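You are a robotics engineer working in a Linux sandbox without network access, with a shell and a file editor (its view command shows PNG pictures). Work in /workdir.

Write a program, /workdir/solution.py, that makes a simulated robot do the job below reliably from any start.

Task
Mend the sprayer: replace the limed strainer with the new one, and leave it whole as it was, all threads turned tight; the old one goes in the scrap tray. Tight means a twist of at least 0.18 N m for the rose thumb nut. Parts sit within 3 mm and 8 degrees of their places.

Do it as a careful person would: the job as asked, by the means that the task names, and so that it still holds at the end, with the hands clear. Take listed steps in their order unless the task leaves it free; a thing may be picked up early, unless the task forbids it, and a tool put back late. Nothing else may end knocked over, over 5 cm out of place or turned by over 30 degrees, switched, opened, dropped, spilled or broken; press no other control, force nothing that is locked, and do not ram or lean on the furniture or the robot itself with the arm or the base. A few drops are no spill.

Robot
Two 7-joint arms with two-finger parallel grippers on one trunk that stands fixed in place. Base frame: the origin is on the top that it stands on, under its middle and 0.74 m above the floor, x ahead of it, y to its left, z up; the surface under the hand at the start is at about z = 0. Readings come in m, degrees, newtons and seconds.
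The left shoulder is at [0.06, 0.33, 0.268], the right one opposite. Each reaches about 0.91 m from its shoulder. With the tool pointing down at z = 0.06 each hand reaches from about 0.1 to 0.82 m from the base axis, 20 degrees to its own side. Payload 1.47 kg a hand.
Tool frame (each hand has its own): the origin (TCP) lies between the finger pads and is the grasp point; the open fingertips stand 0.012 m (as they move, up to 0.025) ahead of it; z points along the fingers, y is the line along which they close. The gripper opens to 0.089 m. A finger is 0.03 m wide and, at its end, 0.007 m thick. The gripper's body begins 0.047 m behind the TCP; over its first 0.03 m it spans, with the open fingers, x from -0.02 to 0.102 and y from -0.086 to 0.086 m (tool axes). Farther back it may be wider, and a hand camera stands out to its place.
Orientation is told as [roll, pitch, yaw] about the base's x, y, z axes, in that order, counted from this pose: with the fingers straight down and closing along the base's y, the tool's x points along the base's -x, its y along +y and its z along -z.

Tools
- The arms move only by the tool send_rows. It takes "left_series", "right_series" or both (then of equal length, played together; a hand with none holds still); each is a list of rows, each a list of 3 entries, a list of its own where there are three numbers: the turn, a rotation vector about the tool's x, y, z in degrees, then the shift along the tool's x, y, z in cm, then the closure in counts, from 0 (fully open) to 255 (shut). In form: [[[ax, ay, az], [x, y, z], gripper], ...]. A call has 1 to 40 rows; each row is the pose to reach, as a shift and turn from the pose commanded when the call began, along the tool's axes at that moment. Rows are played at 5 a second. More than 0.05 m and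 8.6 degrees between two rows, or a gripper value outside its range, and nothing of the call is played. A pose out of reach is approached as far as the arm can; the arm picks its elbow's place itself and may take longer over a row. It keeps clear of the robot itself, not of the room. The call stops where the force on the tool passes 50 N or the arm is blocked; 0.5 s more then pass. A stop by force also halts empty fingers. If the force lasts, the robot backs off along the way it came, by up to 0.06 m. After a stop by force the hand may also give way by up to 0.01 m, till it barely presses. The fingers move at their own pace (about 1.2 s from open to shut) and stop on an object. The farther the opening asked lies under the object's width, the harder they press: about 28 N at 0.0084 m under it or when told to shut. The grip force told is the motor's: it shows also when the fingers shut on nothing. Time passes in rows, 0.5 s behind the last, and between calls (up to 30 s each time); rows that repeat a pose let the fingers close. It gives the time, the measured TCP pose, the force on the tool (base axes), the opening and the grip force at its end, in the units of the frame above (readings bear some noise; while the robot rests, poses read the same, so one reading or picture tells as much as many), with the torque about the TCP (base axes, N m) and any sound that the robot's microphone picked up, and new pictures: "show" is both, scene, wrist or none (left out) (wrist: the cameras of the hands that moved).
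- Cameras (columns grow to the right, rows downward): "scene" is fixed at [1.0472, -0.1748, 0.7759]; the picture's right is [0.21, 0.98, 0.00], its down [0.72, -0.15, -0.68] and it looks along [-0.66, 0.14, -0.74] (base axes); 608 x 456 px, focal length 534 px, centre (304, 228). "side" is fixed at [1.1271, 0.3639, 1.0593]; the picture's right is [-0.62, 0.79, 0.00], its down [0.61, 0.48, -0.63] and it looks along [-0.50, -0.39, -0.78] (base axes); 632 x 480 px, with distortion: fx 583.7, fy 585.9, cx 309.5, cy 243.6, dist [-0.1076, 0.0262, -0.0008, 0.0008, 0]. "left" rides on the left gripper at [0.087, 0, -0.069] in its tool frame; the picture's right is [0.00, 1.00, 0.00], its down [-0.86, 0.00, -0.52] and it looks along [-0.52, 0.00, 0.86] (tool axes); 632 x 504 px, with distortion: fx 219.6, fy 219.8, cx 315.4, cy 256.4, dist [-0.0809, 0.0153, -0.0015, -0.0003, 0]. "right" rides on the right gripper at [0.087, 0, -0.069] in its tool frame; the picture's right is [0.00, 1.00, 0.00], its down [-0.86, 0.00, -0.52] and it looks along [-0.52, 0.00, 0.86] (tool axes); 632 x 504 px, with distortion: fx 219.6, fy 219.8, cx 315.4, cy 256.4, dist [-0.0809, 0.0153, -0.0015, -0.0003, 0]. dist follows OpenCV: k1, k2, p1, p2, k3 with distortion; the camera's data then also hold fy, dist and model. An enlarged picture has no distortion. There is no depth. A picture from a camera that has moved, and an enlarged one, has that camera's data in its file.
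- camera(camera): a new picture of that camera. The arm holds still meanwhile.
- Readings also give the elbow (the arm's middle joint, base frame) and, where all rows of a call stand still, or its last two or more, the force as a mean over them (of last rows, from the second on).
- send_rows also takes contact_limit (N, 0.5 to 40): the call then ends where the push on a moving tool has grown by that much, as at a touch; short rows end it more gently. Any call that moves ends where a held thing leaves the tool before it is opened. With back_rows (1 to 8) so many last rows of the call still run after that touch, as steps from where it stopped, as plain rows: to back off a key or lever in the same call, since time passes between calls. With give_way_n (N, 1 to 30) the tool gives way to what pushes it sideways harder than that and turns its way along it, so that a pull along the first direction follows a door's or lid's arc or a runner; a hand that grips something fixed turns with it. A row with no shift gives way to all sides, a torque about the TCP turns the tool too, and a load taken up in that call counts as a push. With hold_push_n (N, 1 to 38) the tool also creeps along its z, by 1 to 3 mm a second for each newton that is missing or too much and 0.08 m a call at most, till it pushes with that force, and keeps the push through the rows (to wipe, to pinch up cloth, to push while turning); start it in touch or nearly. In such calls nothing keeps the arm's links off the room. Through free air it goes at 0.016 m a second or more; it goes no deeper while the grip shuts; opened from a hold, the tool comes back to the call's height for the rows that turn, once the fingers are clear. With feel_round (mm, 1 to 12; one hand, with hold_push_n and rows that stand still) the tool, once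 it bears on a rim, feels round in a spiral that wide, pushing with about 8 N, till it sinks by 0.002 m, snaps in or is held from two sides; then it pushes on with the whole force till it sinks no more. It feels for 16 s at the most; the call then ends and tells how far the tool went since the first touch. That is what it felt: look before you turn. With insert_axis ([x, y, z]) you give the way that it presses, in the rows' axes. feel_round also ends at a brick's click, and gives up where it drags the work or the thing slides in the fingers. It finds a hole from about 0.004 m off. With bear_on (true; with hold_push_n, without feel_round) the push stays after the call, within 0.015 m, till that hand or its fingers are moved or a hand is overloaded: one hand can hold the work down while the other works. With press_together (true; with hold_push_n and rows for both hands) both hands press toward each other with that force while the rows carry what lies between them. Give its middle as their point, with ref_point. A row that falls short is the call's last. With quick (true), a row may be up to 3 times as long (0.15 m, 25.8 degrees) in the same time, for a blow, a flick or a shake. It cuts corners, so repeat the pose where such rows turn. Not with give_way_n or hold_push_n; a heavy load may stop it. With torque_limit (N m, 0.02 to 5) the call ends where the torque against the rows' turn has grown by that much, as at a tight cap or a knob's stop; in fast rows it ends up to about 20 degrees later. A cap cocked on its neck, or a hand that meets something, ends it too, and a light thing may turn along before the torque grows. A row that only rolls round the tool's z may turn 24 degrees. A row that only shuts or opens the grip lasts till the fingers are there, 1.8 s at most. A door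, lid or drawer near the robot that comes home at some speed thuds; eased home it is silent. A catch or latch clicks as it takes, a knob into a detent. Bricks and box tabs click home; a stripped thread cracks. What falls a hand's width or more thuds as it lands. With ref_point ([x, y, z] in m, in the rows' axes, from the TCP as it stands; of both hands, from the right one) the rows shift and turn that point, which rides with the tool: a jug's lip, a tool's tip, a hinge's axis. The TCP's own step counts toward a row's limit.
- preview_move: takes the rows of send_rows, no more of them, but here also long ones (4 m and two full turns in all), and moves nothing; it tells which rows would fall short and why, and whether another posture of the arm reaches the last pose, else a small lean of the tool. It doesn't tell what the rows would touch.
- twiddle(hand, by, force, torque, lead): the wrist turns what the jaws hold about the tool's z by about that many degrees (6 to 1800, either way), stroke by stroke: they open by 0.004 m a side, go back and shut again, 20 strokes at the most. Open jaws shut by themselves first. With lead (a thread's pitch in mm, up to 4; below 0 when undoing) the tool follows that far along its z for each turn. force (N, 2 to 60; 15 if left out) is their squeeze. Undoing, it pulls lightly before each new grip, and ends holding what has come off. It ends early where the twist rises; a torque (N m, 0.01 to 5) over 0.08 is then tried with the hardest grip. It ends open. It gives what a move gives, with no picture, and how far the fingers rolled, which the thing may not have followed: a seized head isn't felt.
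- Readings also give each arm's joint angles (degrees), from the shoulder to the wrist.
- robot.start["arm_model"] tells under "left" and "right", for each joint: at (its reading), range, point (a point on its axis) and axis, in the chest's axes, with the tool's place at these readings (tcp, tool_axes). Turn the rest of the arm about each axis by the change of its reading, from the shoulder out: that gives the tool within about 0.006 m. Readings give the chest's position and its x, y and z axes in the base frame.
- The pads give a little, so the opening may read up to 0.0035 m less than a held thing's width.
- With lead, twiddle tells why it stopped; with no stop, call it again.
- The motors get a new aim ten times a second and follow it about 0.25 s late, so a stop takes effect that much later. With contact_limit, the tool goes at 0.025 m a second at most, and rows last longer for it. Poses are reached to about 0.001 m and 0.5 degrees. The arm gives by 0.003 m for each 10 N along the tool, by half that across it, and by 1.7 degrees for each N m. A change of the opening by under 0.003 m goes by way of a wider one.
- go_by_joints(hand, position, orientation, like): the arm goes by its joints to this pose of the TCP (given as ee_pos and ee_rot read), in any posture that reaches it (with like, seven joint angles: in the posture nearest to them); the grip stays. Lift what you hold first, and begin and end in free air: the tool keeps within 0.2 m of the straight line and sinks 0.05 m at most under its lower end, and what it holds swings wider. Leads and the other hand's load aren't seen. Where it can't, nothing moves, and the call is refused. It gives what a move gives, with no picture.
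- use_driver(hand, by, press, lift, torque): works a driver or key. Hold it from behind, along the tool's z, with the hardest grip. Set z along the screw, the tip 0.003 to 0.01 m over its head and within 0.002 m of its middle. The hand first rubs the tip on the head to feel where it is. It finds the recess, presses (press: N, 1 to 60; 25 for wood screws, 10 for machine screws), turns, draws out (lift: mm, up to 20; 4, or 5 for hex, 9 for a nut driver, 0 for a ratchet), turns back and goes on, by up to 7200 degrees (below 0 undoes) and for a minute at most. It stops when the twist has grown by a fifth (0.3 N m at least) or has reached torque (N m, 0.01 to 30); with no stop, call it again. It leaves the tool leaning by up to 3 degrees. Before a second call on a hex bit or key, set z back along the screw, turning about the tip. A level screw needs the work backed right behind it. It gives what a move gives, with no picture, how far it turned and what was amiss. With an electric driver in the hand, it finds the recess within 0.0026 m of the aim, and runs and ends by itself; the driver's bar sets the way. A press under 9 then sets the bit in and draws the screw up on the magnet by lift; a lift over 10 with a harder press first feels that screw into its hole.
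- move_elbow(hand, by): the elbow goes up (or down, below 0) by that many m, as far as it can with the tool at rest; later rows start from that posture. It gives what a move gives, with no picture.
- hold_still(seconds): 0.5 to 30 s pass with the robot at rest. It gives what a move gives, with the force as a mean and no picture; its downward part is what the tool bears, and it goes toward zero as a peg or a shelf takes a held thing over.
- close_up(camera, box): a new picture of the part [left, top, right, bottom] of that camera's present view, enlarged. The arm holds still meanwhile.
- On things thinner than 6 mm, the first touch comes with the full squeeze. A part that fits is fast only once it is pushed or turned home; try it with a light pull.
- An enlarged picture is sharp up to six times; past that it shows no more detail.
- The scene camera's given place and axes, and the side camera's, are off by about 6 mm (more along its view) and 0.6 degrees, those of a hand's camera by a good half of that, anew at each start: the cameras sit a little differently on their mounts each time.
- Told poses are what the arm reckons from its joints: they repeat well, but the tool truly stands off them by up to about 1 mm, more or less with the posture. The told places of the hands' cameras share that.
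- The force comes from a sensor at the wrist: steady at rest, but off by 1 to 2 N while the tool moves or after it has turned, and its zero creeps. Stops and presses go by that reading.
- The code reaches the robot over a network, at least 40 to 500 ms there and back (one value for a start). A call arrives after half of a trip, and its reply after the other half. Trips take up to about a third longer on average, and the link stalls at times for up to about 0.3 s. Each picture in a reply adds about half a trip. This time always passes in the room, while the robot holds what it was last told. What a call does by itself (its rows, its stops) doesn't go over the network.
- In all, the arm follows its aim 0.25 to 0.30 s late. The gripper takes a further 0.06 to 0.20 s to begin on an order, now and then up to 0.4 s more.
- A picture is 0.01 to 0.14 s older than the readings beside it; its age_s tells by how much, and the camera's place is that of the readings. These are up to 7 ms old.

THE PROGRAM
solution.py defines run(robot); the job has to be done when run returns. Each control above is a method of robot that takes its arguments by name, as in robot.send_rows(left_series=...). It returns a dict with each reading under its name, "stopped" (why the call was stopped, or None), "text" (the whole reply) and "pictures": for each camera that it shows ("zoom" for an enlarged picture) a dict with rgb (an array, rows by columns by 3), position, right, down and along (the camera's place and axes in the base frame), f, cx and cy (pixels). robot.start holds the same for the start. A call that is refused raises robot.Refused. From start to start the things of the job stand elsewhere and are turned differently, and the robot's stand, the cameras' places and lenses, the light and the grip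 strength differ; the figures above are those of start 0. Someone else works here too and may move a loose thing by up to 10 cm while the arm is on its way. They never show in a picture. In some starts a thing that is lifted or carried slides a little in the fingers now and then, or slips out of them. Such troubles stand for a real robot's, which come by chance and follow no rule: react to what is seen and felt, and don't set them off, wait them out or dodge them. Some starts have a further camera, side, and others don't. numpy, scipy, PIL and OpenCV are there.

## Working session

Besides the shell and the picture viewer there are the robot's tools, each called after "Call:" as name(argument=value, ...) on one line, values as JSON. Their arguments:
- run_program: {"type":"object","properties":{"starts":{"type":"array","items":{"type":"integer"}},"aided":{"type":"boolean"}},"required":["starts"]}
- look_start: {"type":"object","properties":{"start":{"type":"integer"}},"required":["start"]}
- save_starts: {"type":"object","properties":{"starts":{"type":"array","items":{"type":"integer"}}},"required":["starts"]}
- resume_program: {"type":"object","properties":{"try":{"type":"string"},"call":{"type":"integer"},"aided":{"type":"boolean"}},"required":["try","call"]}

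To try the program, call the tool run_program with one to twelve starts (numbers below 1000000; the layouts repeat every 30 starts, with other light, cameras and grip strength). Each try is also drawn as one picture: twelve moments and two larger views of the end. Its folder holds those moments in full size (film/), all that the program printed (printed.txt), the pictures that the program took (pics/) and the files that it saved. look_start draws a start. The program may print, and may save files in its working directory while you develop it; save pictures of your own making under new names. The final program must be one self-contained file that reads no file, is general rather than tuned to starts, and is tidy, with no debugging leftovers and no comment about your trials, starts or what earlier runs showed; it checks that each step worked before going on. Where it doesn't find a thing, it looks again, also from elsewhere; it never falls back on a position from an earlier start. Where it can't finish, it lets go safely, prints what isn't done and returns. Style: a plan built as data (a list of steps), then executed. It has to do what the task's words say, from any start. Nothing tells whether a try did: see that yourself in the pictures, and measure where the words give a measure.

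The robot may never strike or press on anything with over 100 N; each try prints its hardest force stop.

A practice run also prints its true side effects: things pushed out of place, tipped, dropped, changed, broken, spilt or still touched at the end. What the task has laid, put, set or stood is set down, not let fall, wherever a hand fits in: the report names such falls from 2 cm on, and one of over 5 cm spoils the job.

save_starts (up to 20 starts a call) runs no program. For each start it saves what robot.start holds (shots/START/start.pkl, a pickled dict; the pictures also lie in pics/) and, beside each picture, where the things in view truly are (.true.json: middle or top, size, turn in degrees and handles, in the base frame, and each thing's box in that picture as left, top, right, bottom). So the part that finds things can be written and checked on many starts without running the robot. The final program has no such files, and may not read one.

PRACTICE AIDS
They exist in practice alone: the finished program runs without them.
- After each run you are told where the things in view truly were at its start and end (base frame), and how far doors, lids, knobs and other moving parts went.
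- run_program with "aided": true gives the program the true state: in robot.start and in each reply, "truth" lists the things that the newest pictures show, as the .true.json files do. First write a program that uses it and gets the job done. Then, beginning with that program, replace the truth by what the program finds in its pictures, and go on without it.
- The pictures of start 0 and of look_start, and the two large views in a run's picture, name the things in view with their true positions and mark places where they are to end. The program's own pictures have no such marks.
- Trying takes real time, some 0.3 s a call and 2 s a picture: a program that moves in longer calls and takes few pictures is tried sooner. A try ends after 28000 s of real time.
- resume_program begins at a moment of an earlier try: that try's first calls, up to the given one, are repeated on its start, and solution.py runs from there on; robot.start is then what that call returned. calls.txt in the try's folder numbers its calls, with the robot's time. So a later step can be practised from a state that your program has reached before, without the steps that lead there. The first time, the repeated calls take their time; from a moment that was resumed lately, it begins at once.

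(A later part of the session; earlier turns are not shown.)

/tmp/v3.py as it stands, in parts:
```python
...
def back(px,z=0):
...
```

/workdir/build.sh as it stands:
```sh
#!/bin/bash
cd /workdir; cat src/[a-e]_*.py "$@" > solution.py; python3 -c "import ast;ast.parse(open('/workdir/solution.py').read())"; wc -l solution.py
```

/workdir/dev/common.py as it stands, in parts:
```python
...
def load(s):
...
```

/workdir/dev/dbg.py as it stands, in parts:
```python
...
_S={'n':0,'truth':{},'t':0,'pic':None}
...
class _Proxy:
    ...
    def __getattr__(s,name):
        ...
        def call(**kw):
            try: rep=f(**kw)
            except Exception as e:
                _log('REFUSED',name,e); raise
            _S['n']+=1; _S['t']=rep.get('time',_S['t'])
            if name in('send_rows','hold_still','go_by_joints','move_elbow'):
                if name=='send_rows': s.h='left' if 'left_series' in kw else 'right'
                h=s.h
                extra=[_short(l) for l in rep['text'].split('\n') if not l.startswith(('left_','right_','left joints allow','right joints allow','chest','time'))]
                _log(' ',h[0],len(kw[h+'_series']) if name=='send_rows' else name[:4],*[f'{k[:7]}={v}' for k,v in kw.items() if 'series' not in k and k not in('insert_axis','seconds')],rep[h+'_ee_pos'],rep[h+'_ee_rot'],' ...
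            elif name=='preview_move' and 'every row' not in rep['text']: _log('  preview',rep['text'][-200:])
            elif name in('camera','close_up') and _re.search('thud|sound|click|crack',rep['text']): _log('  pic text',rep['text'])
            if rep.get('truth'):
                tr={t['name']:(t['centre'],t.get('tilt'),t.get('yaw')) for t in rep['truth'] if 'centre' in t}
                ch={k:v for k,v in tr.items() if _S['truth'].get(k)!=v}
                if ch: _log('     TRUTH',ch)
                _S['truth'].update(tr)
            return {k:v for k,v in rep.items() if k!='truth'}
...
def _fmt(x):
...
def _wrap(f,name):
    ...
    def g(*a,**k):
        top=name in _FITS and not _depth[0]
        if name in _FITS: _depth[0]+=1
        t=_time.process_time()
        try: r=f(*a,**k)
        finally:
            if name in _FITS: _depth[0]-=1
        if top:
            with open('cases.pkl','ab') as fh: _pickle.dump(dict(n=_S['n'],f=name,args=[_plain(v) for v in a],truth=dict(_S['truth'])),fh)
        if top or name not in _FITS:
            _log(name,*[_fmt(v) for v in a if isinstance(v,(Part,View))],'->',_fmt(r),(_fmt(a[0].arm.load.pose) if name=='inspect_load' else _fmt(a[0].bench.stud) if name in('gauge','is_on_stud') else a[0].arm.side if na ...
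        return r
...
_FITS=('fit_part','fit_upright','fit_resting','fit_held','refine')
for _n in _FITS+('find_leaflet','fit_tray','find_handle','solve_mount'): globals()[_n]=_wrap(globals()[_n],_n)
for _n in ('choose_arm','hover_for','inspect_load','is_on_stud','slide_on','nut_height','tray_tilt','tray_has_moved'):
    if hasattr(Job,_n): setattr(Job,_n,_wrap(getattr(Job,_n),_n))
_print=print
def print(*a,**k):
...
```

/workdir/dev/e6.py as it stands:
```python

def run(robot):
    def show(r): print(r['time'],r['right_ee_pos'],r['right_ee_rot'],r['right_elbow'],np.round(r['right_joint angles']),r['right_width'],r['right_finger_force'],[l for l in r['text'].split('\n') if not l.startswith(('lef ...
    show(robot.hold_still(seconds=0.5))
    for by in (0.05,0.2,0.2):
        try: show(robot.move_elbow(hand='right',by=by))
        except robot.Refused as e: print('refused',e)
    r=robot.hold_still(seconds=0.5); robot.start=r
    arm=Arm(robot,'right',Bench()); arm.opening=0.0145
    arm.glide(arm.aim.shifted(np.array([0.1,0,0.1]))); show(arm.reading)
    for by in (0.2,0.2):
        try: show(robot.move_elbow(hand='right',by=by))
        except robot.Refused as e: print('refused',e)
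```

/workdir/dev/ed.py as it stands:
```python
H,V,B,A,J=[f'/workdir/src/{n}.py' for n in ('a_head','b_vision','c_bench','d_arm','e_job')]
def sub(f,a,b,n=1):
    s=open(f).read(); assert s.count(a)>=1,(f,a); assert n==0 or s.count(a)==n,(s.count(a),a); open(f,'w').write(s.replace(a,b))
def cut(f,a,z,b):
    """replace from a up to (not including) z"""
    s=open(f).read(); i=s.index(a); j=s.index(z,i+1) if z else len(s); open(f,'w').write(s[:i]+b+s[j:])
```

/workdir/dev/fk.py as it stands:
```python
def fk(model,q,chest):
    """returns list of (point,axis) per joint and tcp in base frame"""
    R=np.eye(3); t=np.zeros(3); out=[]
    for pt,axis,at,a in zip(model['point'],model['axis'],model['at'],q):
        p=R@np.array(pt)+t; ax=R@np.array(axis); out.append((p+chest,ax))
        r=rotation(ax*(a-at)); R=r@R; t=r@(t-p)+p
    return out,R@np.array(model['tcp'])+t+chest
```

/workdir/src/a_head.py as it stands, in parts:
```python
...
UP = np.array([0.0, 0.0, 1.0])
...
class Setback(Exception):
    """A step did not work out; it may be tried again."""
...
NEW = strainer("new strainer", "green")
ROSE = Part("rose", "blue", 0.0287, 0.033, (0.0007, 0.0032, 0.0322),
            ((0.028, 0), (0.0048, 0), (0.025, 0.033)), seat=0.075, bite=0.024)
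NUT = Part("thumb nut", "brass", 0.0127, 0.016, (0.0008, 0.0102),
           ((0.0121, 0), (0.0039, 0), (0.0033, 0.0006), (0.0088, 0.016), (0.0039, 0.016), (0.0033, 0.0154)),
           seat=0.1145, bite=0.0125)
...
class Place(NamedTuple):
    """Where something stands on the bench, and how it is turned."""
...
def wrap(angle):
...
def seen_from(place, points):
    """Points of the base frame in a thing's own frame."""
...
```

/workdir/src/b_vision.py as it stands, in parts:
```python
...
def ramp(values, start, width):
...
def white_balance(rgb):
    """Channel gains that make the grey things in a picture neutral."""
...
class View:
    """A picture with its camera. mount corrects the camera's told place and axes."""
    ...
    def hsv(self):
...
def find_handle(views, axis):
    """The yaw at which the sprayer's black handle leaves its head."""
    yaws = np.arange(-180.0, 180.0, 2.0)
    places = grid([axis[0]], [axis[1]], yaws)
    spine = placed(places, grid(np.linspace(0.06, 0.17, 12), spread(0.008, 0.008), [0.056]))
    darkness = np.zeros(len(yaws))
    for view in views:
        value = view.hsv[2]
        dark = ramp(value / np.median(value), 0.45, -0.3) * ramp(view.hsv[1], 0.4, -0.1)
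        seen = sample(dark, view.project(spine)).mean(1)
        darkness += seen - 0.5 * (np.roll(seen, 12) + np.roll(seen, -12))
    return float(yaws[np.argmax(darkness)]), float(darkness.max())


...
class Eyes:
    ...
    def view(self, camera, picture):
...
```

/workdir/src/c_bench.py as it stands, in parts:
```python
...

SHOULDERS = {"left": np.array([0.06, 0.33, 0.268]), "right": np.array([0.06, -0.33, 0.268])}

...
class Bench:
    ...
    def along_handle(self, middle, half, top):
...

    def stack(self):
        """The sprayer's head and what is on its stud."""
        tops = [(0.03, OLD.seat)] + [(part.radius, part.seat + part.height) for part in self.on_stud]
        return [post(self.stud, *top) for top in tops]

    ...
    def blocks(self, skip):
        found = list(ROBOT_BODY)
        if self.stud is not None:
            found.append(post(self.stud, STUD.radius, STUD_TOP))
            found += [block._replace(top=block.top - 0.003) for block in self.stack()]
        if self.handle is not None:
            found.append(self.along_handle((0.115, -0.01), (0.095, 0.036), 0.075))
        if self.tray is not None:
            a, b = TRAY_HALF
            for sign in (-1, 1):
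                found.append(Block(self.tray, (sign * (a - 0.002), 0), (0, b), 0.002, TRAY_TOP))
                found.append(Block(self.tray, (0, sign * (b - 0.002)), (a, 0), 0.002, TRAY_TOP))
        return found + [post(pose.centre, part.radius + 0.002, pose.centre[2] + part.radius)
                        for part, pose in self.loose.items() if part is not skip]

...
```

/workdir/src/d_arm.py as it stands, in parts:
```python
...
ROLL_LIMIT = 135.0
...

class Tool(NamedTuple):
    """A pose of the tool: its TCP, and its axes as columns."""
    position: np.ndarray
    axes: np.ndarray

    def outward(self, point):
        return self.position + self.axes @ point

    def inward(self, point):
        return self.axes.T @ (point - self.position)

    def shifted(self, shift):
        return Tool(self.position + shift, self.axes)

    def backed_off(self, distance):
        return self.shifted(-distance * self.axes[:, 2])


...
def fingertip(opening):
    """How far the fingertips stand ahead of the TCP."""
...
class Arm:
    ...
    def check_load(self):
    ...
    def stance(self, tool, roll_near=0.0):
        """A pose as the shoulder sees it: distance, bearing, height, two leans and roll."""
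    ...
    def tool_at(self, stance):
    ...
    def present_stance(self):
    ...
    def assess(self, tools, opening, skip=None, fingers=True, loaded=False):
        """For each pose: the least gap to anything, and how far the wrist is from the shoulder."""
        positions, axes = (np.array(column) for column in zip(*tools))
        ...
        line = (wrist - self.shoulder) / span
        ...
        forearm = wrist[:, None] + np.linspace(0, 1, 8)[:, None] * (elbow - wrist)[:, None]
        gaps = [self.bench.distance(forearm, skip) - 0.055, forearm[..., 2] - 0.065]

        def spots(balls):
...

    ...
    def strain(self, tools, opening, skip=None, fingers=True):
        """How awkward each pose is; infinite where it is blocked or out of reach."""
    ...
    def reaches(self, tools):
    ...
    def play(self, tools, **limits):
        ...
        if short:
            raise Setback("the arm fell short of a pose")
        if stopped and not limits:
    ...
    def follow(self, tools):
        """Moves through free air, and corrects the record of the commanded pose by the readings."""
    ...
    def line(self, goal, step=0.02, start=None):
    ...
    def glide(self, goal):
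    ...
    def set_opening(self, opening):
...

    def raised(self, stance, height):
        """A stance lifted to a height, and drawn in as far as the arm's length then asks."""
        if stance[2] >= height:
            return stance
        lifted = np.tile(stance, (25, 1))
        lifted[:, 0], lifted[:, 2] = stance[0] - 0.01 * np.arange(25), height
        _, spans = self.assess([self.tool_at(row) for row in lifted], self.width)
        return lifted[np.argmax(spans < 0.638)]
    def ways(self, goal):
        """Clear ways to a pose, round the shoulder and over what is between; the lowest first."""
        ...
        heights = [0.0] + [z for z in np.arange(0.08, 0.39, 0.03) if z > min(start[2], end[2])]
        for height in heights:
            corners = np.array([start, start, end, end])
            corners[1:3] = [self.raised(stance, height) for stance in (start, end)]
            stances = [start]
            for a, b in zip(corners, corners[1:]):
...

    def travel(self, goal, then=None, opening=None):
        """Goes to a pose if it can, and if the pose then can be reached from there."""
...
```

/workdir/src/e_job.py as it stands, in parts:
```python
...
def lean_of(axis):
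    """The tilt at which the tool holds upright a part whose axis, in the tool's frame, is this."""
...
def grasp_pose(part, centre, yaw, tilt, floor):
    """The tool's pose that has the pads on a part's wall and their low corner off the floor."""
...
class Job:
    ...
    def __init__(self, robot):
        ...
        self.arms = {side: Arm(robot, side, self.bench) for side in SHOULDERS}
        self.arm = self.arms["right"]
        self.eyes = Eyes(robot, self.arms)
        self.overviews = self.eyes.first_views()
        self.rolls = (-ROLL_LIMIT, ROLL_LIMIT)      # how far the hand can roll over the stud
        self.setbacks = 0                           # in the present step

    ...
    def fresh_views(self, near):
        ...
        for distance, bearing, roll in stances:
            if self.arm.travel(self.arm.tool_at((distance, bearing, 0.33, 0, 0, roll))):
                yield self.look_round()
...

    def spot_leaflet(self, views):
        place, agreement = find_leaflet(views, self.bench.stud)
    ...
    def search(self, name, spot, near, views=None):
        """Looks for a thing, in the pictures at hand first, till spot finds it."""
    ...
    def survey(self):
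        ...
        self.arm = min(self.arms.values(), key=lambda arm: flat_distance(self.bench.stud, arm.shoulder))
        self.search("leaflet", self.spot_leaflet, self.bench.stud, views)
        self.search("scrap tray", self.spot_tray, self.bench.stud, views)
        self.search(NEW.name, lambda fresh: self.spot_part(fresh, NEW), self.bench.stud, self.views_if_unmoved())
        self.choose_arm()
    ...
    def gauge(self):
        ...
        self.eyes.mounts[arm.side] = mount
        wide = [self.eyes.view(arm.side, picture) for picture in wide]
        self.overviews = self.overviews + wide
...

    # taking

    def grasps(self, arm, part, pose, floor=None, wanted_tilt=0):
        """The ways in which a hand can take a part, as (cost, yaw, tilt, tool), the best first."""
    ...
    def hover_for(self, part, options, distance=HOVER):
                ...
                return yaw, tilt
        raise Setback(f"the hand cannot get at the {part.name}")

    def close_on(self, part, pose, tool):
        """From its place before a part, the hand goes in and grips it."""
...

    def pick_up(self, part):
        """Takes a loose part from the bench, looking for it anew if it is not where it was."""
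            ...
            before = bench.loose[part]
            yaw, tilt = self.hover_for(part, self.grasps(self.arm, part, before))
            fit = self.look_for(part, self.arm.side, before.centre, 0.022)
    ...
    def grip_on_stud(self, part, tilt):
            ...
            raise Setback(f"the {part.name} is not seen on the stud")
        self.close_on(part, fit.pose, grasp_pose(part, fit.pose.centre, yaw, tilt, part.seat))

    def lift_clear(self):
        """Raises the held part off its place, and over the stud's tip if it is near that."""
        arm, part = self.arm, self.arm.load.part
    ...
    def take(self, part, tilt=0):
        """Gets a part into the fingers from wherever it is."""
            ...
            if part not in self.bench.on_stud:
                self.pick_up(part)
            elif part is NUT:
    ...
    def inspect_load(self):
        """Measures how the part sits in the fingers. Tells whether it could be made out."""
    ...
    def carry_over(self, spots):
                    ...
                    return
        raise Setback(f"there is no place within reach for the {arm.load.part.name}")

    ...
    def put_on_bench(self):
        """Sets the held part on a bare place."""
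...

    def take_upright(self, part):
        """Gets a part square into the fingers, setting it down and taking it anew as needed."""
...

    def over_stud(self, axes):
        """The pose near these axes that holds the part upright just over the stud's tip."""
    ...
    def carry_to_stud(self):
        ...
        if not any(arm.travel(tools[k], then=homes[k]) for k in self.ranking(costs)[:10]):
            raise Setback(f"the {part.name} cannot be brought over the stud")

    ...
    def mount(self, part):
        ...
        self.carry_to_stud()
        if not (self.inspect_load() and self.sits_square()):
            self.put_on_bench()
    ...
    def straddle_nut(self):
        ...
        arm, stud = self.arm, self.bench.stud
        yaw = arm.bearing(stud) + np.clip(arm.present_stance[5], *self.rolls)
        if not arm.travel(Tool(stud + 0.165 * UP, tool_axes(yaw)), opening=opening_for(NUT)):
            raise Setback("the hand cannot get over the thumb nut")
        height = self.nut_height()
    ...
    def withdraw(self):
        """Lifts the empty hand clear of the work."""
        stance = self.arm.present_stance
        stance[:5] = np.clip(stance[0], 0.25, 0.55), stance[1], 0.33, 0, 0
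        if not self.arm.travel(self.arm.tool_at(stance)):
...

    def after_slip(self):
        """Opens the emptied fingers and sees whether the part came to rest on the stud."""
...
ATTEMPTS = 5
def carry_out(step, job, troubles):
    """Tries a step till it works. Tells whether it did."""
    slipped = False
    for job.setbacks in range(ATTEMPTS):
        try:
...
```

```bash
cd /workdir && cat > /tmp/e.py <<'EOF'
exec(open('/workdir/dev/ed.py').read())
sub(B,'''SHOULDERS = {''','''WALL = 0.54     # from the stud to the wall that runs behind the sprayer's bolted-down jig
SHOULDERS = {''')
sub(B,'''            found.append(self.along_handle((0.115, -0.01), (0.095, 0.036), 0.075))
''','''            found += [self.along_handle((0.115, -0.01), (0.095, 0.036), 0.075), self.wall()]
''')
sub(B,'''    def stack(self):''','''    def wall(self):
        """The wall behind the bench, which leaves room at least for the arms' own bases."""
        shoulders = seen_from(Place(*self.stud[:2], self.handle), list(SHOULDERS.values()))
        return self.along_handle((0, max(WALL, shoulders[:, 1].max() + 0.165) + 1), (3, 1), 3)

    def stack(self):''')
sub(A,'''class Tool(NamedTuple):''','''class OutOfReach(Setback):
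    """No way was found to where the hand has to go."""


class Tool(NamedTuple):''')
sub(A,'''        gaps = [self.bench.distance(forearm, skip) - 0.055, forearm[..., 2] - 0.065]
''','''        housing = elbow[:, None] + np.array([[-0.085], [0.03]]) * np.cross(UP, out)[:, None]
        gaps = [self.bench.distance(np.hstack([forearm, housing]), skip) - 0.055, forearm[..., 2] - 0.065]
''')
sub(A,'''    def raised(self, stance, height):
        """A stance lifted to a height, and drawn in as far as the arm's length then asks."""
        if stance[2] >= height:
            return stance
        lifted = np.tile(stance, (25, 1))
        lifted[:, 0], lifted[:, 2] = stance[0] - 0.01 * np.arange(25), height
''','''    def raised(self, stance, height, distance):
        """A stance at least this high and this far out, drawn in as far as the arm's length asks."""
        if stance[2] >= height and stance[0] >= distance:
            return stance
        lifted = np.tile(stance, (25, 1))
        lifted[:, 0], lifted[:, 2] = max(stance[0], distance) - 0.01 * np.arange(25), max(stance[2], height)
''')
sub(A,'''        for height in heights:
            corners = np.array([start, start, end, end])
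            corners[1:3] = [self.raised(stance, height) for stance in (start, end)]
''','''        for distance, height in product((0.0, 0.42), heights):
            corners = [start, *(self.raised(stance, height, distance) for stance in (start, end)), end]
''')
cut(A,'    def travel(self',None,'''    def right_elbow(self):
        """Brings the elbow back up: rolling the hand swings it aside and winds up the shoulder."""
        if 15 < abs(self.reading[f"{self.side}_joint angles"][2]) < 95:
            self.reading, self.settled = self.robot.move_elbow(hand=self.side, by=0.3), False
            self.check_load()

    def travel(self, goal, then=None, opening=None):
        """Goes to a pose if it can, and if the pose then can be reached from there."""
        self.opening = opening or self.opening
        onward = self.line(then, start=goal) if then else []
        for _, way in zip(range(2), self.ways(goal)):
            if self.reaches(way + onward):
                self.follow(way)
                self.right_elbow()
                return True
        return False

    def visit(self, distance, bearing, height, roll=None):
        """Takes the hand, pointing down, to a place in free air if it can."""
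        roll = np.clip(self.present_stance[5], -ROLL_LIMIT, ROLL_LIMIT) if roll is None else roll
        goal = self.tool_at((distance, bearing, height, 0, 0, roll))
        return np.isfinite(self.strain([goal], self.width)[0]) and self.travel(goal)

    def stretch(self):
        """Reaches out into free air, from where more ways are open."""
        bearing = self.present_stance[1]
        any(self.visit(0.5, bearing + aside, height, 0) for height in (0.18, 0.33) for aside in (0, -25, 25))

    def park(self):
        """Raises the hand out of the other arm's way, by a bow that keeps its elbow from going back."""
        distance, bearing, height = self.present_stance[:3]
        if height < 0.49:
            self.visit(max(distance, 0.44), bearing, 0.42)
            bearing = -15 * np.sign(self.shoulder[1])
            if not (self.visit(0.3, bearing, 0.6) or self.visit(0.37, bearing, 0.51)):
                raise Setback(f"the {self.side} arm cannot get out of the way")
''')
sub(A,'right_elbow','raise_elbow',0)
sub(A,'raise Setback("the arm fell short of a pose")','raise OutOfReach("the arm fell short of a pose")')
sub(J,'''            if self.arm.travel(self.arm.tool_at((distance, bearing, 0.33, 0, 0, roll))):''','''            if self.arm.visit(distance, bearing, 0.33, roll):''')
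sub(J,'''    def spot_leaflet(self''','''    def spot_handle(self, views):
        yaw, darkness = find_handle(views, self.bench.stud)
        if darkness > 0.6:
            self.bench.handle = yaw
        return darkness > 0.6

    def spot_leaflet(self''')
sub(J,'''        self.search("leaflet", ''','''        self.search("sprayer's handle", self.spot_handle, self.bench.stud, views)
        self.search("leaflet", ''')
cut(J,'''        wide = [self.eyes.view(arm.side, picture) for picture in wide]''','''
    # taking''','''        self.overviews = self.overviews + [self.eyes.view(arm.side, picture) for picture in wide]
        self.spot_handle(self.overviews)
''')
sub(V,'''ramp(view.hsv[1], 0.4, -0.1)
''','''ramp(view.hsv[1], 0.4, -0.1) * view.unhidden
''')
for m in ('the hand cannot get at the {part.name}','there is no place within reach for the {arm.load.part.name}','the {part.name} cannot be brought over the stud'):
    sub(J,f'raise Setback(f"{m}")',f'raise OutOfReach(f"{m}")')
sub(J,'raise Setback("the hand cannot get over the thumb nut")','raise OutOfReach("the hand cannot get over the thumb nut")')
sub(J,'yaw = arm.bearing(stud) + np.clip(arm.present_stance[5], *self.rolls)','yaw = arm.bearing(stud) + np.mean(self.rolls)')
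cut(J,'''        stance = self.arm.present_stance
        stance[:5]''','''    def after_slip''','''        distance, bearing = self.arm.present_stance[:2]
        if not self.arm.visit(np.clip(distance, 0.25, 0.55), bearing, 0.33):
            self.arm.glide(self.arm.aim.shifted(0.06 * UP))

''')
cut(J,'''    slipped = False
''','''def run(''','''    last = None
    for job.setbacks in range(ATTEMPTS):
        try:
            if isinstance(last, Slipped):
                job.after_slip()
            elif isinstance(last, OutOfReach):
                job.arm.stretch()
            step.skill(job, *step.arguments)
            return True
        except troubles as trouble:
            print(f"Setback while trying to {step.what}: {trouble}.")
            last = trouble
    return False


''')
EOF
python3 /tmp/e.py; cat > dev/t_handle.py <<'EOF'
import sys,time; sys.path.insert(0,'dev')
from common import load
exec(open('src/a_head.py').read()+open('src/b_vision.py').read())
rng=np.random.default_rng(0)
for s in range(20):
    st,th=load(s); out=[]
    for cams in (('scene','left','right'),('scene','left','right','side')):
        V=[View(n,p,white_balance(p['rgb']),np.zeros(6)) for n,p in st['pictures'].items() if n in cams]
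        h,hv=find_handle(V,np.array(th['spray rose']['centre'])+rng.normal(0,0.005,3)); out+=[round(wrap(h-th['spray rose']['yaw']-90)),round(hv,2)]
    print(s,out,end='; ')
EOF
python3 dev/t_handle.py; echo; (python3 dev/t_plan.py 0 1 2 3 4 5 6 7 8 9 > /tmp/a.txt & python3 dev/t_plan.py 10 11 12 13 14 15 16 17 18 19 > /tmp/b.txt; wait); cat /tmp/a.txt /tmp/b.txt | sed 's/  */ /g'
```

```text
0 [0, 2.24, 4, 2.63]; 1 [4, 1.75, 0, 2.17]; 2 [0, 2.1, 0, 2.75]; 3 [2, 1.57, -2, 2.24]; 4 [4, 1.02, 8, 1.59]; 5 [-2, 1.5, 4, 1.75]; 6 [2, 0.63, 8, 0.71]; 7 [0, 1.36, 2, 1.66]; 8 [-11, 1.8, -1, 2.21]; 9 [6, 2.02, 2, 2.45]; 10 [0, 1.58, 4, 1.94]; 11 [4, 1.66, 0, 1.83]; 12 [-6, 1.92, -4, 2.53]; 13 [2, 2.24, 4, 2.86]; 14 [6, 2.42, -2, 2.94]; 15 [6, 1.7, 2, 2.08]; 16 [0, 2.03, -4, 2.65]; 17 [-9, 1.04, -5, 1.73]; 18 [0, 1.93, -2, 2.49]; 19 [5, 1.96, -3, 2.3]; 
0 right rolls [-135 135] new [ 0.1 135. 0. ] old [0.2 0. ] tray [0. 0.8] spots 25 [-0.12 0. ] 0.5 25 [ 0. -0.16] 0.6 t 0.4
1 left rolls [-135 135] new [ 2.7 -15. 42. ] old [0.2 0. ] tray [0. 0.3] spots 25 [ 0. -0.14] 0.6 25 [ 0.12 -0.16] 0.8 t 0.2
2 right rolls [-135 135] new [ 0.1 135. 0. ] old [0.2 0. ] tray [0. 0.5] spots 25 [ 0. -0.14] 0.6 25 [-0.12 -0.12] 0.7 t 0.5
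3 left rolls [-135 135] new [ 0.2 -105. 0. ] old [0.2 0. ] tray [0. 0.2] spots 25 [ 0. -0.14] 0.6 25 [ 0.12 -0.18] 0.9 t 0.2
4 left rolls [-135 135] new [ 0.1 -120. 0. ] old [0.2 0. ] tray [0. 0.5] spots 25 [-0.16 0.12] 0.8 12 [ 0.18 -0.14] 1.2 t 0.5
5 left rolls [-135 135] new [ 0.1 -135. 0. ] old [0.2 0. ] tray [0. 0.3] spots 25 [ 0.12 -0.14] 0.7 25 [-0.1 -0.14] 1.2 t 0.2
6 left rolls [-135 135] new [ 0.2 -135. 0. ] old [0.4 0. ] tray [15. 1.1] spots 25 [-0.02 0.14] 0.6 25 [ 0.02 -0.16] 0.6 t 0.4
7 left rolls [-135 135] new [ 0.3 -90. 0. ] old [0.2 0. ] tray [0. 0.3] spots 25 [ 0. -0.14] 0.6 25 [ 0.12 -0.16] 0.8 t 0.2
8 right rolls [-135 135] new [ 0.3 -75. 0. ] old [0.2 0. ] tray [0. 0.4] spots 25 [-0.113 0.085] 0.6 14 [-0.212 0.127] 1.3 t 0.5
9 right rolls [-135 135] new [ 0.9 -105. 0. ] old [0.2 0. ] tray [0. 0.9] spots 25 [-0.12 0. ] 0.5 25 [-0.14 0.12] 0.7 t 0.7
10 left rolls [-135 135] new [ 0.1 -135. 0. ] old [0.2 0. ] tray [0. 0.7] spots 25 [-0.12 -0.04] 0.5 25 [ 0. -0.16] 0.6 t 0.3
11 left rolls [-135 135] new [ 0.4 -105. 0. ] old [0.2 0. ] tray [0. 0.3] spots 25 [ 0. -0.14] 0.6 25 [ 0.12 -0.16] 0.8 t 0.2
12 right rolls [-135 135] new [ 0.1 135. 0. ] old [0.2 0. ] tray [0. 0.5] spots 25 [ 0. -0.14] 0.6 25 [-0.12 -0.12] 0.7 t 0.6
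13 left rolls [-135 135] new [ 0.5 45. 0. ] old [0.2 0. ] tray [15. 2.] spots 25 [-0.12 0. ] 0.5 25 [ 0.04 -0.16] 0.7 t 1.0
14 right rolls [-135 135] new [ 0.6 -135. 0. ] old [0.2 0. ] tray [0. 0.5] spots 25 [-0.12 0. ] 0.5 25 [-0.18 0.12] 0.9 t 0.6
15 left rolls [-135 135] new [ 1.8 -135. -30. ] old [0.2 0. ] tray [0. 0.4] spots 25 [ 0. -0.14] 0.6 25 [ 0.12 -0.16] 0.8 t 0.2
16 right rolls [-135 135] new [ 0.1 135. 0. ] old [0.2 0. ] tray [30. 2.1] spots 25 [-0.12 -0.02] 0.5 25 [ 0. -0.16] 0.6 t 1.0
17 left rolls [-135 135] new [ 0.8 90. 0. ] old [0.2 0. ] tray [0. 0.8] spots 25 [-0.156 0.071] 0.7 25 [-0.17 -0.057] 0.7 t 0.6
18 right rolls [-135 135] new [ 0. 135. 0.] old [0.2 0. ] tray [0. 0.3] spots 25 [-0.12 -0.06] 0.5 25 [ 0.14 -0.16] 0.9 t 0.6
19 left rolls [-135 135] new [ 0.1 -90. 0. ] old [0.1 0. ] tray [15. 1.3] spots 25 [-0.042 -0.127] 0.5 25 [-0.141 -0.198] 1.0 t 0.7
```

```bash
cd /workdir && cat > /tmp/e.py <<'EOF'
exec(open('/workdir/dev/ed.py').read())
sub(A,'raise OutOfReach("the arm fell short of a pose")','raise Setback("the arm fell short of a pose")')
sub(A,'''        self.opening = opening or self.opening
        onward''','''        if opening and self.width > self.opening + 0.003:
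            self.set_opening(opening)
        self.opening = opening or self.opening
        onward''')
sub(J,'''        self.search("sprayer's handle", self.spot_handle, self.bench.stud, views)
        self.search("leaflet", self.spot_leaflet, self.bench.stud, views)
''','''        self.search("leaflet", self.spot_leaflet, self.bench.stud, views)
        self.search("sprayer's handle", self.spot_handle, self.bench.stud, views)
''')
sub('/workdir/dev/dbg.py',"_FITS+('find_leaflet','fit_tray','find_handle','solve_mount')","_FITS+('find_leaflet','find_handle','solve_mount')")
sub('/workdir/dev/dbg.py',"'tray_tilt','tray_has_moved')","'tray_tilt','tray_has_moved','spot_tray')")
sub('/workdir/dev/dbg.py',"a[0].arm.side if name=='choose_arm' else ''","a[0].arm.side if name=='choose_arm' else _fmt(a[0].bench.tray) if name=='spot_tray' else ''")
sub('/workdir/dev/dbg.py',"""                h=s.h
""","""                if 'hand' in kw: s.h=kw['hand']
                h=s.h
                for l in rep['text'].split('\\n'):
                    if _re.search('leant|thud|crack|struck|bump',l): _print('!!',_S['n'],l)
""")
sub('/workdir/dev/dbg.py',"'chest','time'))]","'chest','time','hardest','stops so'))]")
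EOF
python3 /tmp/e.py; ./build.sh dev/dbg.py
```

```text
1869 solution.py
```

Call:
run_program(starts=[6,7,8,9,19,14], aided=true)

```text
start 6: the program ran to its end; ended at 279 s after 203 calls; force stops 0; side effects: none; picture: runs/012_start6/film.png
truly, at the start (base frame, m): new strainer middle [0.214, -0.248, 0.011], turned 89.0 degrees; spray rose middle [0.1, -0.15, 0.092], turned 0.0 degrees; rose thumb nut middle [0.1, -0.15, 0.116], turned 0.0 degrees; gun scrap top [0.189, 0.155, 0.004], turned 118.0 degrees
truly, at the end (base frame, m): new strainer middle [0.321, -0.25, 0.011], turned -58.0 degrees; spray rose middle [0.259, -0.03, 0.017], turned -22.0 degrees; rose thumb nut middle [0.281, -0.15, 0.008], turned -130.0 degrees; limed strainer middle [0.18, 0.157, 0.015], turned -1.0 degrees; gun scrap top [0.189, 0.155, 0.004], turned 118.0 degrees
Setback while trying to put the new strainer on the stud: the new strainer cannot be brought over the stud.
Setback while trying to put the new strainer on the stud: the new strainer cannot be brought over the stud.
Setback while trying to put the new strainer on the stud: the new strainer cannot be brought over the stud.
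Setback while trying to put the new strainer on the stud: the new strainer cannot be brought over the stud.
Setback while trying to put the new strainer on the stud: the new strainer cannot be brought over the stud.
Not done: put the new strainer on the stud; put the rose back; put the thumb nut back; run the thumb nut down its thread; turn the thumb nut tight.
cpu 21

start 7: the program ran to its end; ended at 451 s after 257 calls; force stops 0; side effects: none; picture: runs/012_start7/film.png
truly, at the start (base frame, m): new strainer middle [0.69, 0.082, 0.011], turned 128.0 degrees; spray rose middle [0.6, 0.05, 0.092], turned 90.0 degrees; rose thumb nut middle [0.6, 0.05, 0.116], turned 90.0 degrees; gun scrap top [0.274, 0.137, 0.004], turned 177.0 degrees; leaflet middle [0.645, -0.181, 0.133], turned 175.0 degrees; scrap tray middle [0.274, 0.137, 0.014], turned 177.0 degrees
truly, at the end (base frame, m): new strainer middle [0.601, 0.051, 0.092], turned 121.0 degrees; spray rose middle [0.6, 0.049, 0.092], turned 90.0 degrees; rose thumb nut middle [0.6, 0.05, 0.116], turned -19.0 degrees; limed strainer middle [0.275, 0.141, 0.015], turned 76.0 degrees; gun scrap top [0.274, 0.137, 0.004], turned 177.0 degrees; leaflet middle [0.645, -0.181, 0.133], turned 175.0 degrees; scrap tray middle [0.274, 0.137, 0.014], turned 177.0 degrees
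The thumb nut is down on the rose, turned to 0.30 N m.
cpu 21

start 8: the program ran to its end; ended at 480 s after 262 calls; force stops 0; side effects: none; picture: runs/012_start8/film.png
truly, at the start (base frame, m): new strainer middle [0.259, -0.038, 0.011], turned 50.0 degrees; spray rose middle [0.177, -0.106, 0.092], turned -135.0 degrees; rose thumb nut middle [0.177, -0.106, 0.116], turned -135.0 degrees; gun scrap top [0.341, -0.348, 0.004], turned -57.0 degrees; leaflet middle [0.431, 0.018, 0.133], turned -53.0 degrees; scrap tray middle [0.341, -0.348, 0.014], turned -57.0 degrees
truly, at the end (base frame, m): new strainer middle [0.178, -0.106, 0.092], turned 58.0 degrees; spray rose middle [0.177, -0.106, 0.092], turned -128.0 degrees; rose thumb nut middle [0.177, -0.106, 0.116], turned 41.0 degrees; limed strainer middle [0.346, -0.347, 0.015], turned 129.0 degrees; gun scrap top [0.341, -0.348, 0.004], turned -57.0 degrees; leaflet middle [0.431, 0.018, 0.133], turned -53.0 degrees; scrap tray middle [0.341, -0.348, 0.014], turned -57.0 degrees
The thumb nut is down on the rose, turned to 0.31 N m.
cpu 20

start 9: the program ran to its end; ended at 492 s after 264 calls; force stops 0; side effects: none; picture: runs/012_start9/film.png
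truly, at the start (base frame, m): new strainer middle [0.076, -0.089, 0.011], turned -94.0 degrees; spray rose middle [0.25, -0.15, 0.092], turned -180.0 degrees; rose thumb nut middle [0.25, -0.15, 0.116], turned -180.0 degrees; gun scrap top [0.248, -0.446, 0.004], turned -120.0 degrees; leaflet middle [0.544, -0.298, 0.133], turned -69.0 degrees; scrap tray middle [0.248, -0.446, 0.014], turned -120.0 degrees
truly, at the end (base frame, m): new strainer middle [0.251, -0.15, 0.092], turned -136.0 degrees; spray rose middle [0.251, -0.149, 0.092], turned 180.0 degrees; rose thumb nut middle [0.25, -0.15, 0.116], turned 70.0 degrees; limed strainer middle [0.25, -0.439, 0.015], turned 17.0 degrees; gun scrap top [0.248, -0.446, 0.004], turned -120.0 degrees; leaflet middle [0.544, -0.298, 0.133], turned -69.0 degrees; scrap tray middle [0.248, -0.446, 0.014], turned -120.0 degrees
The thumb nut is down on the rose, turned to 0.27 N m.
cpu 22

start 19: the program ran to its end; ended at 511 s after 290 calls; force stops 0; side effects: none; picture: runs/012_start19/film.png
truly, at the start (base frame, m): new strainer middle [0.246, 0.021, 0.011], turned 179.0 degrees; spray rose middle [0.177, -0.106, 0.092], turned -135.0 degrees; rose thumb nut middle [0.177, -0.106, 0.116], turned -135.0 degrees; gun scrap top [0.266, -0.356, 0.004], turned -14.0 degrees; leaflet middle [0.501, 0.043, 0.133], turned -33.0 degrees; scrap tray middle [0.266, -0.356, 0.014], turned -14.0 degrees
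truly, at the end (base frame, m): spray rose middle [0.177, -0.107, 0.092], turned -115.0 degrees; rose thumb nut middle [0.177, -0.106, 0.116], turned 113.0 degrees; limed strainer middle [0.268, -0.358, 0.015], turned 161.0 degrees; gun scrap top [0.266, -0.356, 0.004], turned -14.0 degrees; scrap tray middle [0.266, -0.356, 0.014], turned -14.0 degrees; leaflet middle [0.501, 0.043, 0.133], turned -33.0 degrees
Setback while trying to lift the rose off and lay it aside: the rose left the fingers.
The thumb nut is down on the rose, turned to 0.30 N m.
cpu 24

start 14: the program ran to its end; ended at 478 s after 272 calls; force stops 0; side effects: none; picture: runs/012_start14/film.png
truly, at the start (base frame, m): new strainer middle [0.105, -0.112, 0.011], turned -67.0 degrees; spray rose middle [0.25, -0.15, 0.092], turned -180.0 degrees; rose thumb nut middle [0.25, -0.15, 0.116], turned -180.0 degrees; gun scrap top [0.254, -0.452, 0.004], turned -69.0 degrees; leaflet middle [0.483, -0.282, 0.133], turned -93.0 degrees; scrap tray middle [0.254, -0.452, 0.014], turned -69.0 degrees
truly, at the end (base frame, m): new strainer middle [0.251, -0.149, 0.092], turned -82.0 degrees; spray rose middle [0.25, -0.15, 0.092], turned -180.0 degrees; rose thumb nut middle [0.25, -0.15, 0.116], turned 68.0 degrees; limed strainer middle [0.255, -0.446, 0.015], turned 16.0 degrees; gun scrap top [0.254, -0.452, 0.004], turned -69.0 degrees; leaflet middle [0.483, -0.282, 0.133], turned -93.0 degrees; scrap tray middle [0.254, -0.452, 0.014], turned -69.0 degrees
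The thumb nut is down on the rose, turned to 0.29 N m.
cpu 23
```

```bash
cd /workdir; python3 /tmp/v2.py 012_start6:0:34 012_start6:74:200 | sed 's/  */ /g'; grep preview runs/012_start6/log.txt | cut -c1-220 | awk 'NR%4==1' | head; grep "TRUTH.*new strainer" runs/012_start19/log.txt | tail -3 | cut -c1-200; python3 dev/t_elbow.py $(cd runs; ls -d 012*)
```

```text
010_start2 l 1 swivel [4.] range 4.0 4.0 wall 0.081 1.167 back -0.009
010_start2 r 177 swivel [-7. 0. -0. -1. 3. -0. -1. 0. 0. -1. -1.] range -7.0 6.0 wall 0.636 0.874 back -0.069
012_start6 [ 39. 1. 7. 89. -0. 90. -134.] [-65. -23. 29. 118. 11. 83. 141.]
4 l 1 [ 0.39 -0.01 0.42] [ 0. -0. 0.] [ 39 2 7 83 0 95 -134] 0.0
6 l 11 [0.35 0.25 0.6 ] [-0. 0. 31.] [ 24 -8 -7 57 -1 131 -133] 3.0
8 r 22 [ 0.09 -0.15 0.22] [ 0. -0. 124.] [ 31 -78 32 162 31 94 96] 65.0
9 r move [ 0.09 -0.15 0.22] [ 0. -0. 124.] [ 68 -66 8 164 8 82 126] 15.0
14 r 12 [ 0.09 -0.15 0.17] [ -0. -0. -145.] [ 92 -66 -13 172 -12 74 56] -20.0
18 r 12 [ 0.09 -0.15 0.22] [ 0. 0. -56.] [119 -74 -28 162 -26 90 -13] -56.0
19 r move [ 0.09 -0.15 0.21] [ 0. 0. -56.] [ 82 -65 -1 164 -1 81 -43] -2.0
24 r 12 [ 0.09 -0.15 0.16] [-0. 0. 34.] [ 104 -68 -23 171 -22 77 -114] -35.0
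29 r 18 [ 0.1 -0.15 0.17] [ 0. -0. -102.] [ 69 -65 9 172 8 73 -7] 14.0
32 r 7 [ 0.1 -0.15 0.14] [ 0. -0. -102.] [ 70 -63 10 176 9 67 -7] 13.0
33 r 7 [ 0.1 -0.15 0.14] [ -0. 0. 122.] [ 42 -74 38 174 37 79 104] 53.0
34 r 10 [ 0.1 -0.15 0.14] [ -0. 0. 168.] [ 51 -69 30 175 28 73 66] 40.0
012_start6 [ 39. 1. 7. 89. -0. 90. -134.] [-65. -23. 29. 118. 11. 83. 141.]
76 r 9 [ 0.28 -0.15 0.07] [ 0. -0. -6.] [ 80 -26 -46 164 -30 38 -113] -19.0
77 r move [ 0.28 -0.15 0.07] [ 0. 0. -6.] [ 74 -23 -40 164 -25 37 -117] -15.0
80 r 7 [ 0.28 -0.15 0.04] [ 0. -0. -6.] [ 77 -14 -43 166 -22 26 -120] -10.0
85 r 3 [ 0.28 -0.15 0.08] [ 0. -0. -6.] [ 73 -25 -38 164 -25 38 -117] -16.0
89 r 7 [ 0.12 -0.14 0.16] [-0. 15. 33.] [ 93 -48 -27 162 -10 74 -133] -26.0
90 r move [ 0.12 -0.14 0.16] [-0. 15. 32.] [ 78 -44 -13 162 0 73 -143] -12.0
94 r 14 [ 0.1 -0.15 0.11] [ 0. 15. 33.] [ 79 -40 -14 170 0 61 -144] -10.0
96 r 14 [ 0.11 -0.15 0.18] [ 0. 15. 33.] [ 79 -48 -12 162 1 77 -141] -13.0
103 r 9 [ 0.27 -0.03 0.08] [ 0. 15. 11.] [ 74 4 -23 139 15 50 -151] 2.0
107 r 7 [ 0.27 -0.03 0.04] [ 0. 15. 11.] [ 73 9 -22 140 19 45 -155] 3.0
112 r 3 [ 0.27 -0.03 0.08] [ 0. 15. 11.] [ 72 4 -22 138 14 51 -152] 2.0
120 r 7 [ 0.12 -0.14 0.17] [ 0. 15. 32.] [ 76 -44 -11 161 1 74 -144] -10.0
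124 r 14 [ 0.11 -0.15 0.11] [ 0. 15. 32.] [ 77 -40 -11 170 2 63 -144] -8.0
126 r 13 [ 0.11 -0.15 0.17] [ 0. 15. 32.] [ 76 -47 -10 162 2 76 -142] -10.0
130 r 11 [0.19 0.16 0.08] [ 0. 15. 31.] [ 81 26 -10 107 16 60 -150] 4.0
135 r 11 [0.19 0.16 0.04] [ 0. 15. 31.] [ 80 31 -8 108 17 55 -151] 4.0
139 r 3 [0.19 0.16 0.09] [ 0. 15. 31.] [ 79 26 -8 105 15 61 -149] 4.0
144 r 18 [ 0.23 -0.25 0.08] [ -0. 15. -16.] [ 42 -37 -30 172 -11 55 -138] -19.0
145 r move [ 0.23 -0.25 0.08] [ -0. 15. -16.] [ 38 -36 -25 172 -7 54 -141] -15.0
149 r 12 [ 0.22 -0.25 0.03] [ -0. 15. -16.] [ 40 -25 -28 176 -6 40 -144] -12.0
151 r 7 [ 0.22 -0.25 0.06] [ -0. 15. -16.] [ 38 -34 -25 175 -8 50 -141] -14.0
158 r 4 [ 0.33 -0.25 0.08] [ -0. 15. -28.] [ 41 -14 -32 156 2 47 -143] -8.0
162 r 7 [ 0.33 -0.25 0.04] [ -0. 15. -28.] [ 44 -7 -34 158 8 40 -148] -4.0
167 r 3 [ 0.33 -0.26 0.08] [ -0. 15. -28.] [ 41 -14 -32 155 2 48 -144] -8.0
169 r 2 [ 0.32 -0.25 0.08] [ -0. -0. -28.] [ 35 -24 -21 167 -14 37 -125] -9.0
174 r 12 [ 0.32 -0.25 0.03] [ -0. 0. -28.] [ 37 -11 -23 169 -12 22 -127] -4.0
176 r 6 [ 0.32 -0.25 0.06] [ -0. 0. -28.] [ 35 -19 -22 168 -14 31 -125] -7.0
180 r 17 [ 0.54 -0.18 0.18] [ -0. -0. -163.] [ 29 9 -13 115 3 57 -2] 2.0
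192 r 8 [ 0.32 -0.25 0.07] [ -0. -0. -163.] [ 28 -22 -13 168 -9 35 6] -5.0
195 r 7 [ 0.32 -0.25 0.04] [ 0. -0. -162.] [ 29 -14 -14 168 -8 26 5] -3.0
200 r 3 [ 0.32 -0.25 0.08] [ 0. 0. -163.] [ 28 -24 -13 167 -9 36 6] -5.0
[185 313.9]      TRUTH {'new strainer': ([0.177, -0.108, 0.146], 1, 151.0)}
[186 316.4]      TRUTH {'new strainer': ([0.177, -0.108, 0.131], 1, 151.0)}
[189 323.5]      TRUTH {'new strainer': ([0.176, -0.107, 0.092], 0, 151.0)}
012_start14 l 2 swivel [-1.  3.] range -1.0 3.0 wall 0.646 1.228 back 0.012
012_start14 r 192 swivel [ 45.  -9. -12.   1.   4.  17.  11.   3.  35.  -9.  -4.] range -25.0 45.0 wall 0.506 0.432 back -0.16
012_start19 l 201 swivel [-2.  2.  2.  7. -2. 16.  1.  2.  0.  4. -4.] range -18.0 16.0 wall 0.218 0.963 back -0.118
012_start19 r 4 swivel [ 5.  5. 22. 20.] range 5.0 22.0 wall 0.688 0.703 back 0.018
012_start6 l 2 swivel [0. 3.] range 0.0 3.0 wall 0.443 0.32 back 0.012
012_start6 r 131 swivel [ 65.  13. -29.  59. -19. -10. -10.   4.  -4.   2. -10.] range -56.0 65.0 wall 0.192 0.81 back -0.243
012_start7 l 181 swivel [-18.  -8.  19.  -9.  -4.   1.  -6.  -7.  -9.  -9.  -5.] range -23.0 20.0 wall 0.554 0.2 back -0.055
012_start7 r 3 swivel [-2. -8. -8.] range -8.0 -2.0 wall 0.033 0.297 back 0.016
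012_start8 l 2 swivel [-1.  4.] range -1.0 4.0 wall 0.237 1.174 back 0.012
012_start8 r 186 swivel [ 54. -11. -11.  -0.  -3.  -7.   7.   1.  18. -11.  -7.] range -40.0 54.0 wall 0.557 0.492 back -0.174
012_start9 l 2 swivel [-0.  5.] range -0.0 5.0 wall 0.639 1.223 back 0.013
012_start9 r 186 swivel [ 49. -12. -12.   0.   5.  -2.  -2.  -2.  -3. -20. -16.] range -33.0 49.0 wall 0.539 0.417 back -0.153
```

```bash
cd /workdir && cat > /tmp/e.py <<'EOF'
exec(open('/workdir/dev/ed.py').read())
sub(J,'''        self.setbacks = 0 ''','''        self.stud_tilt = 0                          # how it has to lean to reach far down the stud
        self.setbacks = 0 ''')
sub(J,'def pick_up(self, part):','def pick_up(self, part, wanted_tilt):')
sub(J,'self.grasps(self.arm, part, before))','self.grasps(self.arm, part, before, None, wanted_tilt))')
sub(J,'self.pick_up(part)','self.pick_up(part, tilt)')
sub(J,'''        self.close_on(part, fit.pose, grasp_pose(part, fit.pose.centre, yaw, tilt, part.seat))
''','''        self.close_on(part, fit.pose, grasp_pose(part, fit.pose.centre, yaw, tilt, part.seat))
        if part is ROSE:
            self.stud_tilt = tilt
''')
cut(J,'    def take_upright','    def over_stud','''    def take_upright(self, part, tilt):
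        """Gets a part square into the fingers, setting it down and taking it anew as needed."""
        for _ in range(6):
            self.take(part, tilt)
            if self.sits_square(tilt):
                return
            self.put_on_bench()
        raise Setback(f"the {part.name} will not sit square in the fingers")

    def sits_square(self, tilt):
        """Whether the held part is well between the pads, and upright at about this tilt."""
        part, pose = self.arm.load
        bite = fingertip(2 * part.radius) - pose.centre[2] + part.waist
        return -10 < lean_of(pose.axis) - tilt < 18 and abs(pose.centre[0]) < 0.011 and 0.005 < bite < part.height - 0.001

''')
sub(J,'''        arm = self.arm
        self.take_upright(part)
''','''        arm, tilt = self.arm, 0 if part is NUT else self.stud_tilt
        self.take_upright(part, tilt)
''')
sub(J,'self.inspect_load() and self.sits_square()','self.inspect_load() and self.sits_square(tilt)')
EOF
python3 /tmp/e.py; ./build.sh dev/dbg.py; python3 - <<'EOF'
exec(''.join(open(f'/workdir/src/{n}.py').read() for n in ('a_head','b_vision','c_bench','d_arm','e_job')))
for part in (NEW,ROSE,NUT):
    for tilt in (0,15,-15,30):
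        c=part.foot*UP; t=grasp_pose(part,c,0.,tilt,0.); p=t.inward(c); print(part.name,tilt,p.round(4),round(fingertip(2*part.radius)-p[2]+part.waist,4))
EOF
for r in 010_start17 012_start19; do n=$(grep "Setback" runs/$r/log.txt | head -1 | sed 's/^\[\([0-9]*\).*/\1/'); ./lg $r $((n-5)) $((n+12)); echo; done
```

```text
1873 solution.py
new strainer 0 [0.    0.    0.018] 0.018
new strainer 15 [0.0019 0.     0.0213] 0.0147
new strainer -15 [-0.0019  0.      0.0213] 0.0147
new strainer 30 [-0.005   0.      0.0215] 0.0145
rose 0 [-0.      0.      0.0139] 0.024
rose 15 [0.0019 0.     0.0171] 0.0208
rose -15 [-0.0019  0.      0.0171] 0.0208
rose 30 [-0.0031  0.      0.0173] 0.0206
thumb nut 0 [0.     0.     0.0179] 0.0125
thumb nut 15 [0.0014 0.     0.0215] 0.0089
thumb nut -15 [-0.0014  0.      0.0215] 0.0089
thumb nut 30 [-0.0056  0.      0.0217] 0.0087
[113 207.0] l 1 [.248 .1773 .1102] [-.1 .1 -84.3] F [-.1 .3 .0] Mz .0 w .0236 24.0
[114 210.5] l 13 contact=10 [.2476 .1773 .1724] [-.1 .1 -84.3] F [.4 .1 .2] Mz -.01 w .0236 24.0
[114 210.5] TRUTH {limed strainer: ([.248 .177 .154] 0 135.0)}
[115 211.9] l hold [.2475 .1773 .1722] [-.1 .1 -84.3] F [.1 -.1 .1] Mz .0 w .0236 24.3
[115 211.9] TRUTH {limed strainer: ([.247 .177 .154] 0 135.0)}
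[116 211.9] fit_held left limed strainer -> Fit([.2472 .1772 .154 ] [0. 0. 1.] e=.29 c=.95) .4s
[116 211.9] inspect_load -> True ([-.0001 -.0003 .0182] [ .0017 0. -1. ]) .4s
[118 217.8] l 18 [.1049 -.1428 .1411] [-.4 -.1 163.0] F [.3 -.1 -.6] Mz .01 w .0139 .0 heard: thud stopped in row 18 (left hand): the held thing left the tool; the commanded pose is now the measured o
[118 217.8] TRUTH {limed strainer: ([.279 -.084 .011] 0 101.0)}
[118 217.8] ### Setback while trying to put the limed strainer in the scrap tray: the limed strainer left the fingers.
[119 219.5] l 1 [.104 -.1431 .1423] [-.3 -.1 162.9] F [-.7 .0 .0] Mz .0 w .0408 .1
[120 220.7] l 2 [.1038 -.1428 .1687] [-.3 -.1 162.9] F [-.1 -.1 .0] Mz .0 w .0408 .0
[120 220.7] tray_tilt -> (0 .2633) .0s
[121 222.3] l hold [.1037 -.1428 .1686] [-.3 -.1 162.9] F [.0 -.2 -.1] Mz .0 w .0408 .0
[125 222.3] fit_resting left limed strainer -> Fit([.1804 .1013 .002 ] [-.54 .56 .63] e=.26 c=.30) 2.5s
[126 222.3] fit_resting side limed strainer -> Fit([.1731 .0797 .0899] [.07 .58 .81] e=.15 c=.50) 3.0s
[127 222.3] fit_resting left limed strainer -> Fit([.12 .0338 .0017] [.67 .65 .37] e=.25 c=.41) 2.3s
[128 222.3] fit_resting side limed strainer -> Fit([.1485 .014 .017 ] [0. 0. 1.] e=.17 c=.34) 2.6s
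[129 222.3] fit_resting left limed strainer -> Fit([ .2776 -.0837 .011 ] [0. 0. 1.] e=.46 c=.98) .1s

[102 192.3] fit_held left rose -> Fit([ .1763 -.1056 .1591] [ 0. -0. 1.] e=.42 c=.73) .2s
[102 192.3] inspect_load -> True ([ .0006 -.0002 .0144] [ .0052 -0. -1. ]) .3s
[105 192.3] spot_tray -> True (.2678 -.3575 165.0) 1.9s
[107 199.9] l 7 [.1367 .0737 .0773] [.1 .3 -118.3] F [.4 -.3 -.2] Mz .0 w .0468 .0 stopped in row 7 (left hand): the held thing left the tool; the commanded pose is now the measured one
[107 199.9] TRUTH {spray rose: ([.121 .046 .017] 0 -126.0)}
[107 199.9] ### Setback while trying to lift the rose off and lay it aside: the rose left the fingers.
[108 201.5] l 1 [.1367 .0736 .0774] [.1 .3 -118.3] F [.4 -.3 -.1] Mz .0 w .0749 .1
[109 203.2] l 4 [.1367 .0734 .1473] [.2 .2 -118.3] F [.5 .0 -.4] Mz -.01 w .0749 .0
[110 204.6] l hold [.1368 .0734 .1472] [.1 .3 -118.3] F [.1 -.1 -.4] Mz .0 w .0749 .0
[114 204.6] fit_resting scene rose -> Fit([.1172 .0494 .0164] [ 0. 0. -1.] e=.44 c=.49) .4s
[116 210.1] l 8 [.1405 .0701 .0764] [.1 -29.8 -138.4] F [.3 .5 .3] Mz .0 w .0749 .0
[116 210.1] hover_for rose -> (41.5224 -30) .0s
[117 211.5] l hold [.1406 .0699 .0766] [-.1 -29.8 -138.3] F [.5 .2 .0] Mz -.01 w .0749 .1
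[118 211.5] fit_resting left rose -> Fit([.1203 .0457 .0166] [0. 0. 1.] e=.46 c=.71) .1s
```

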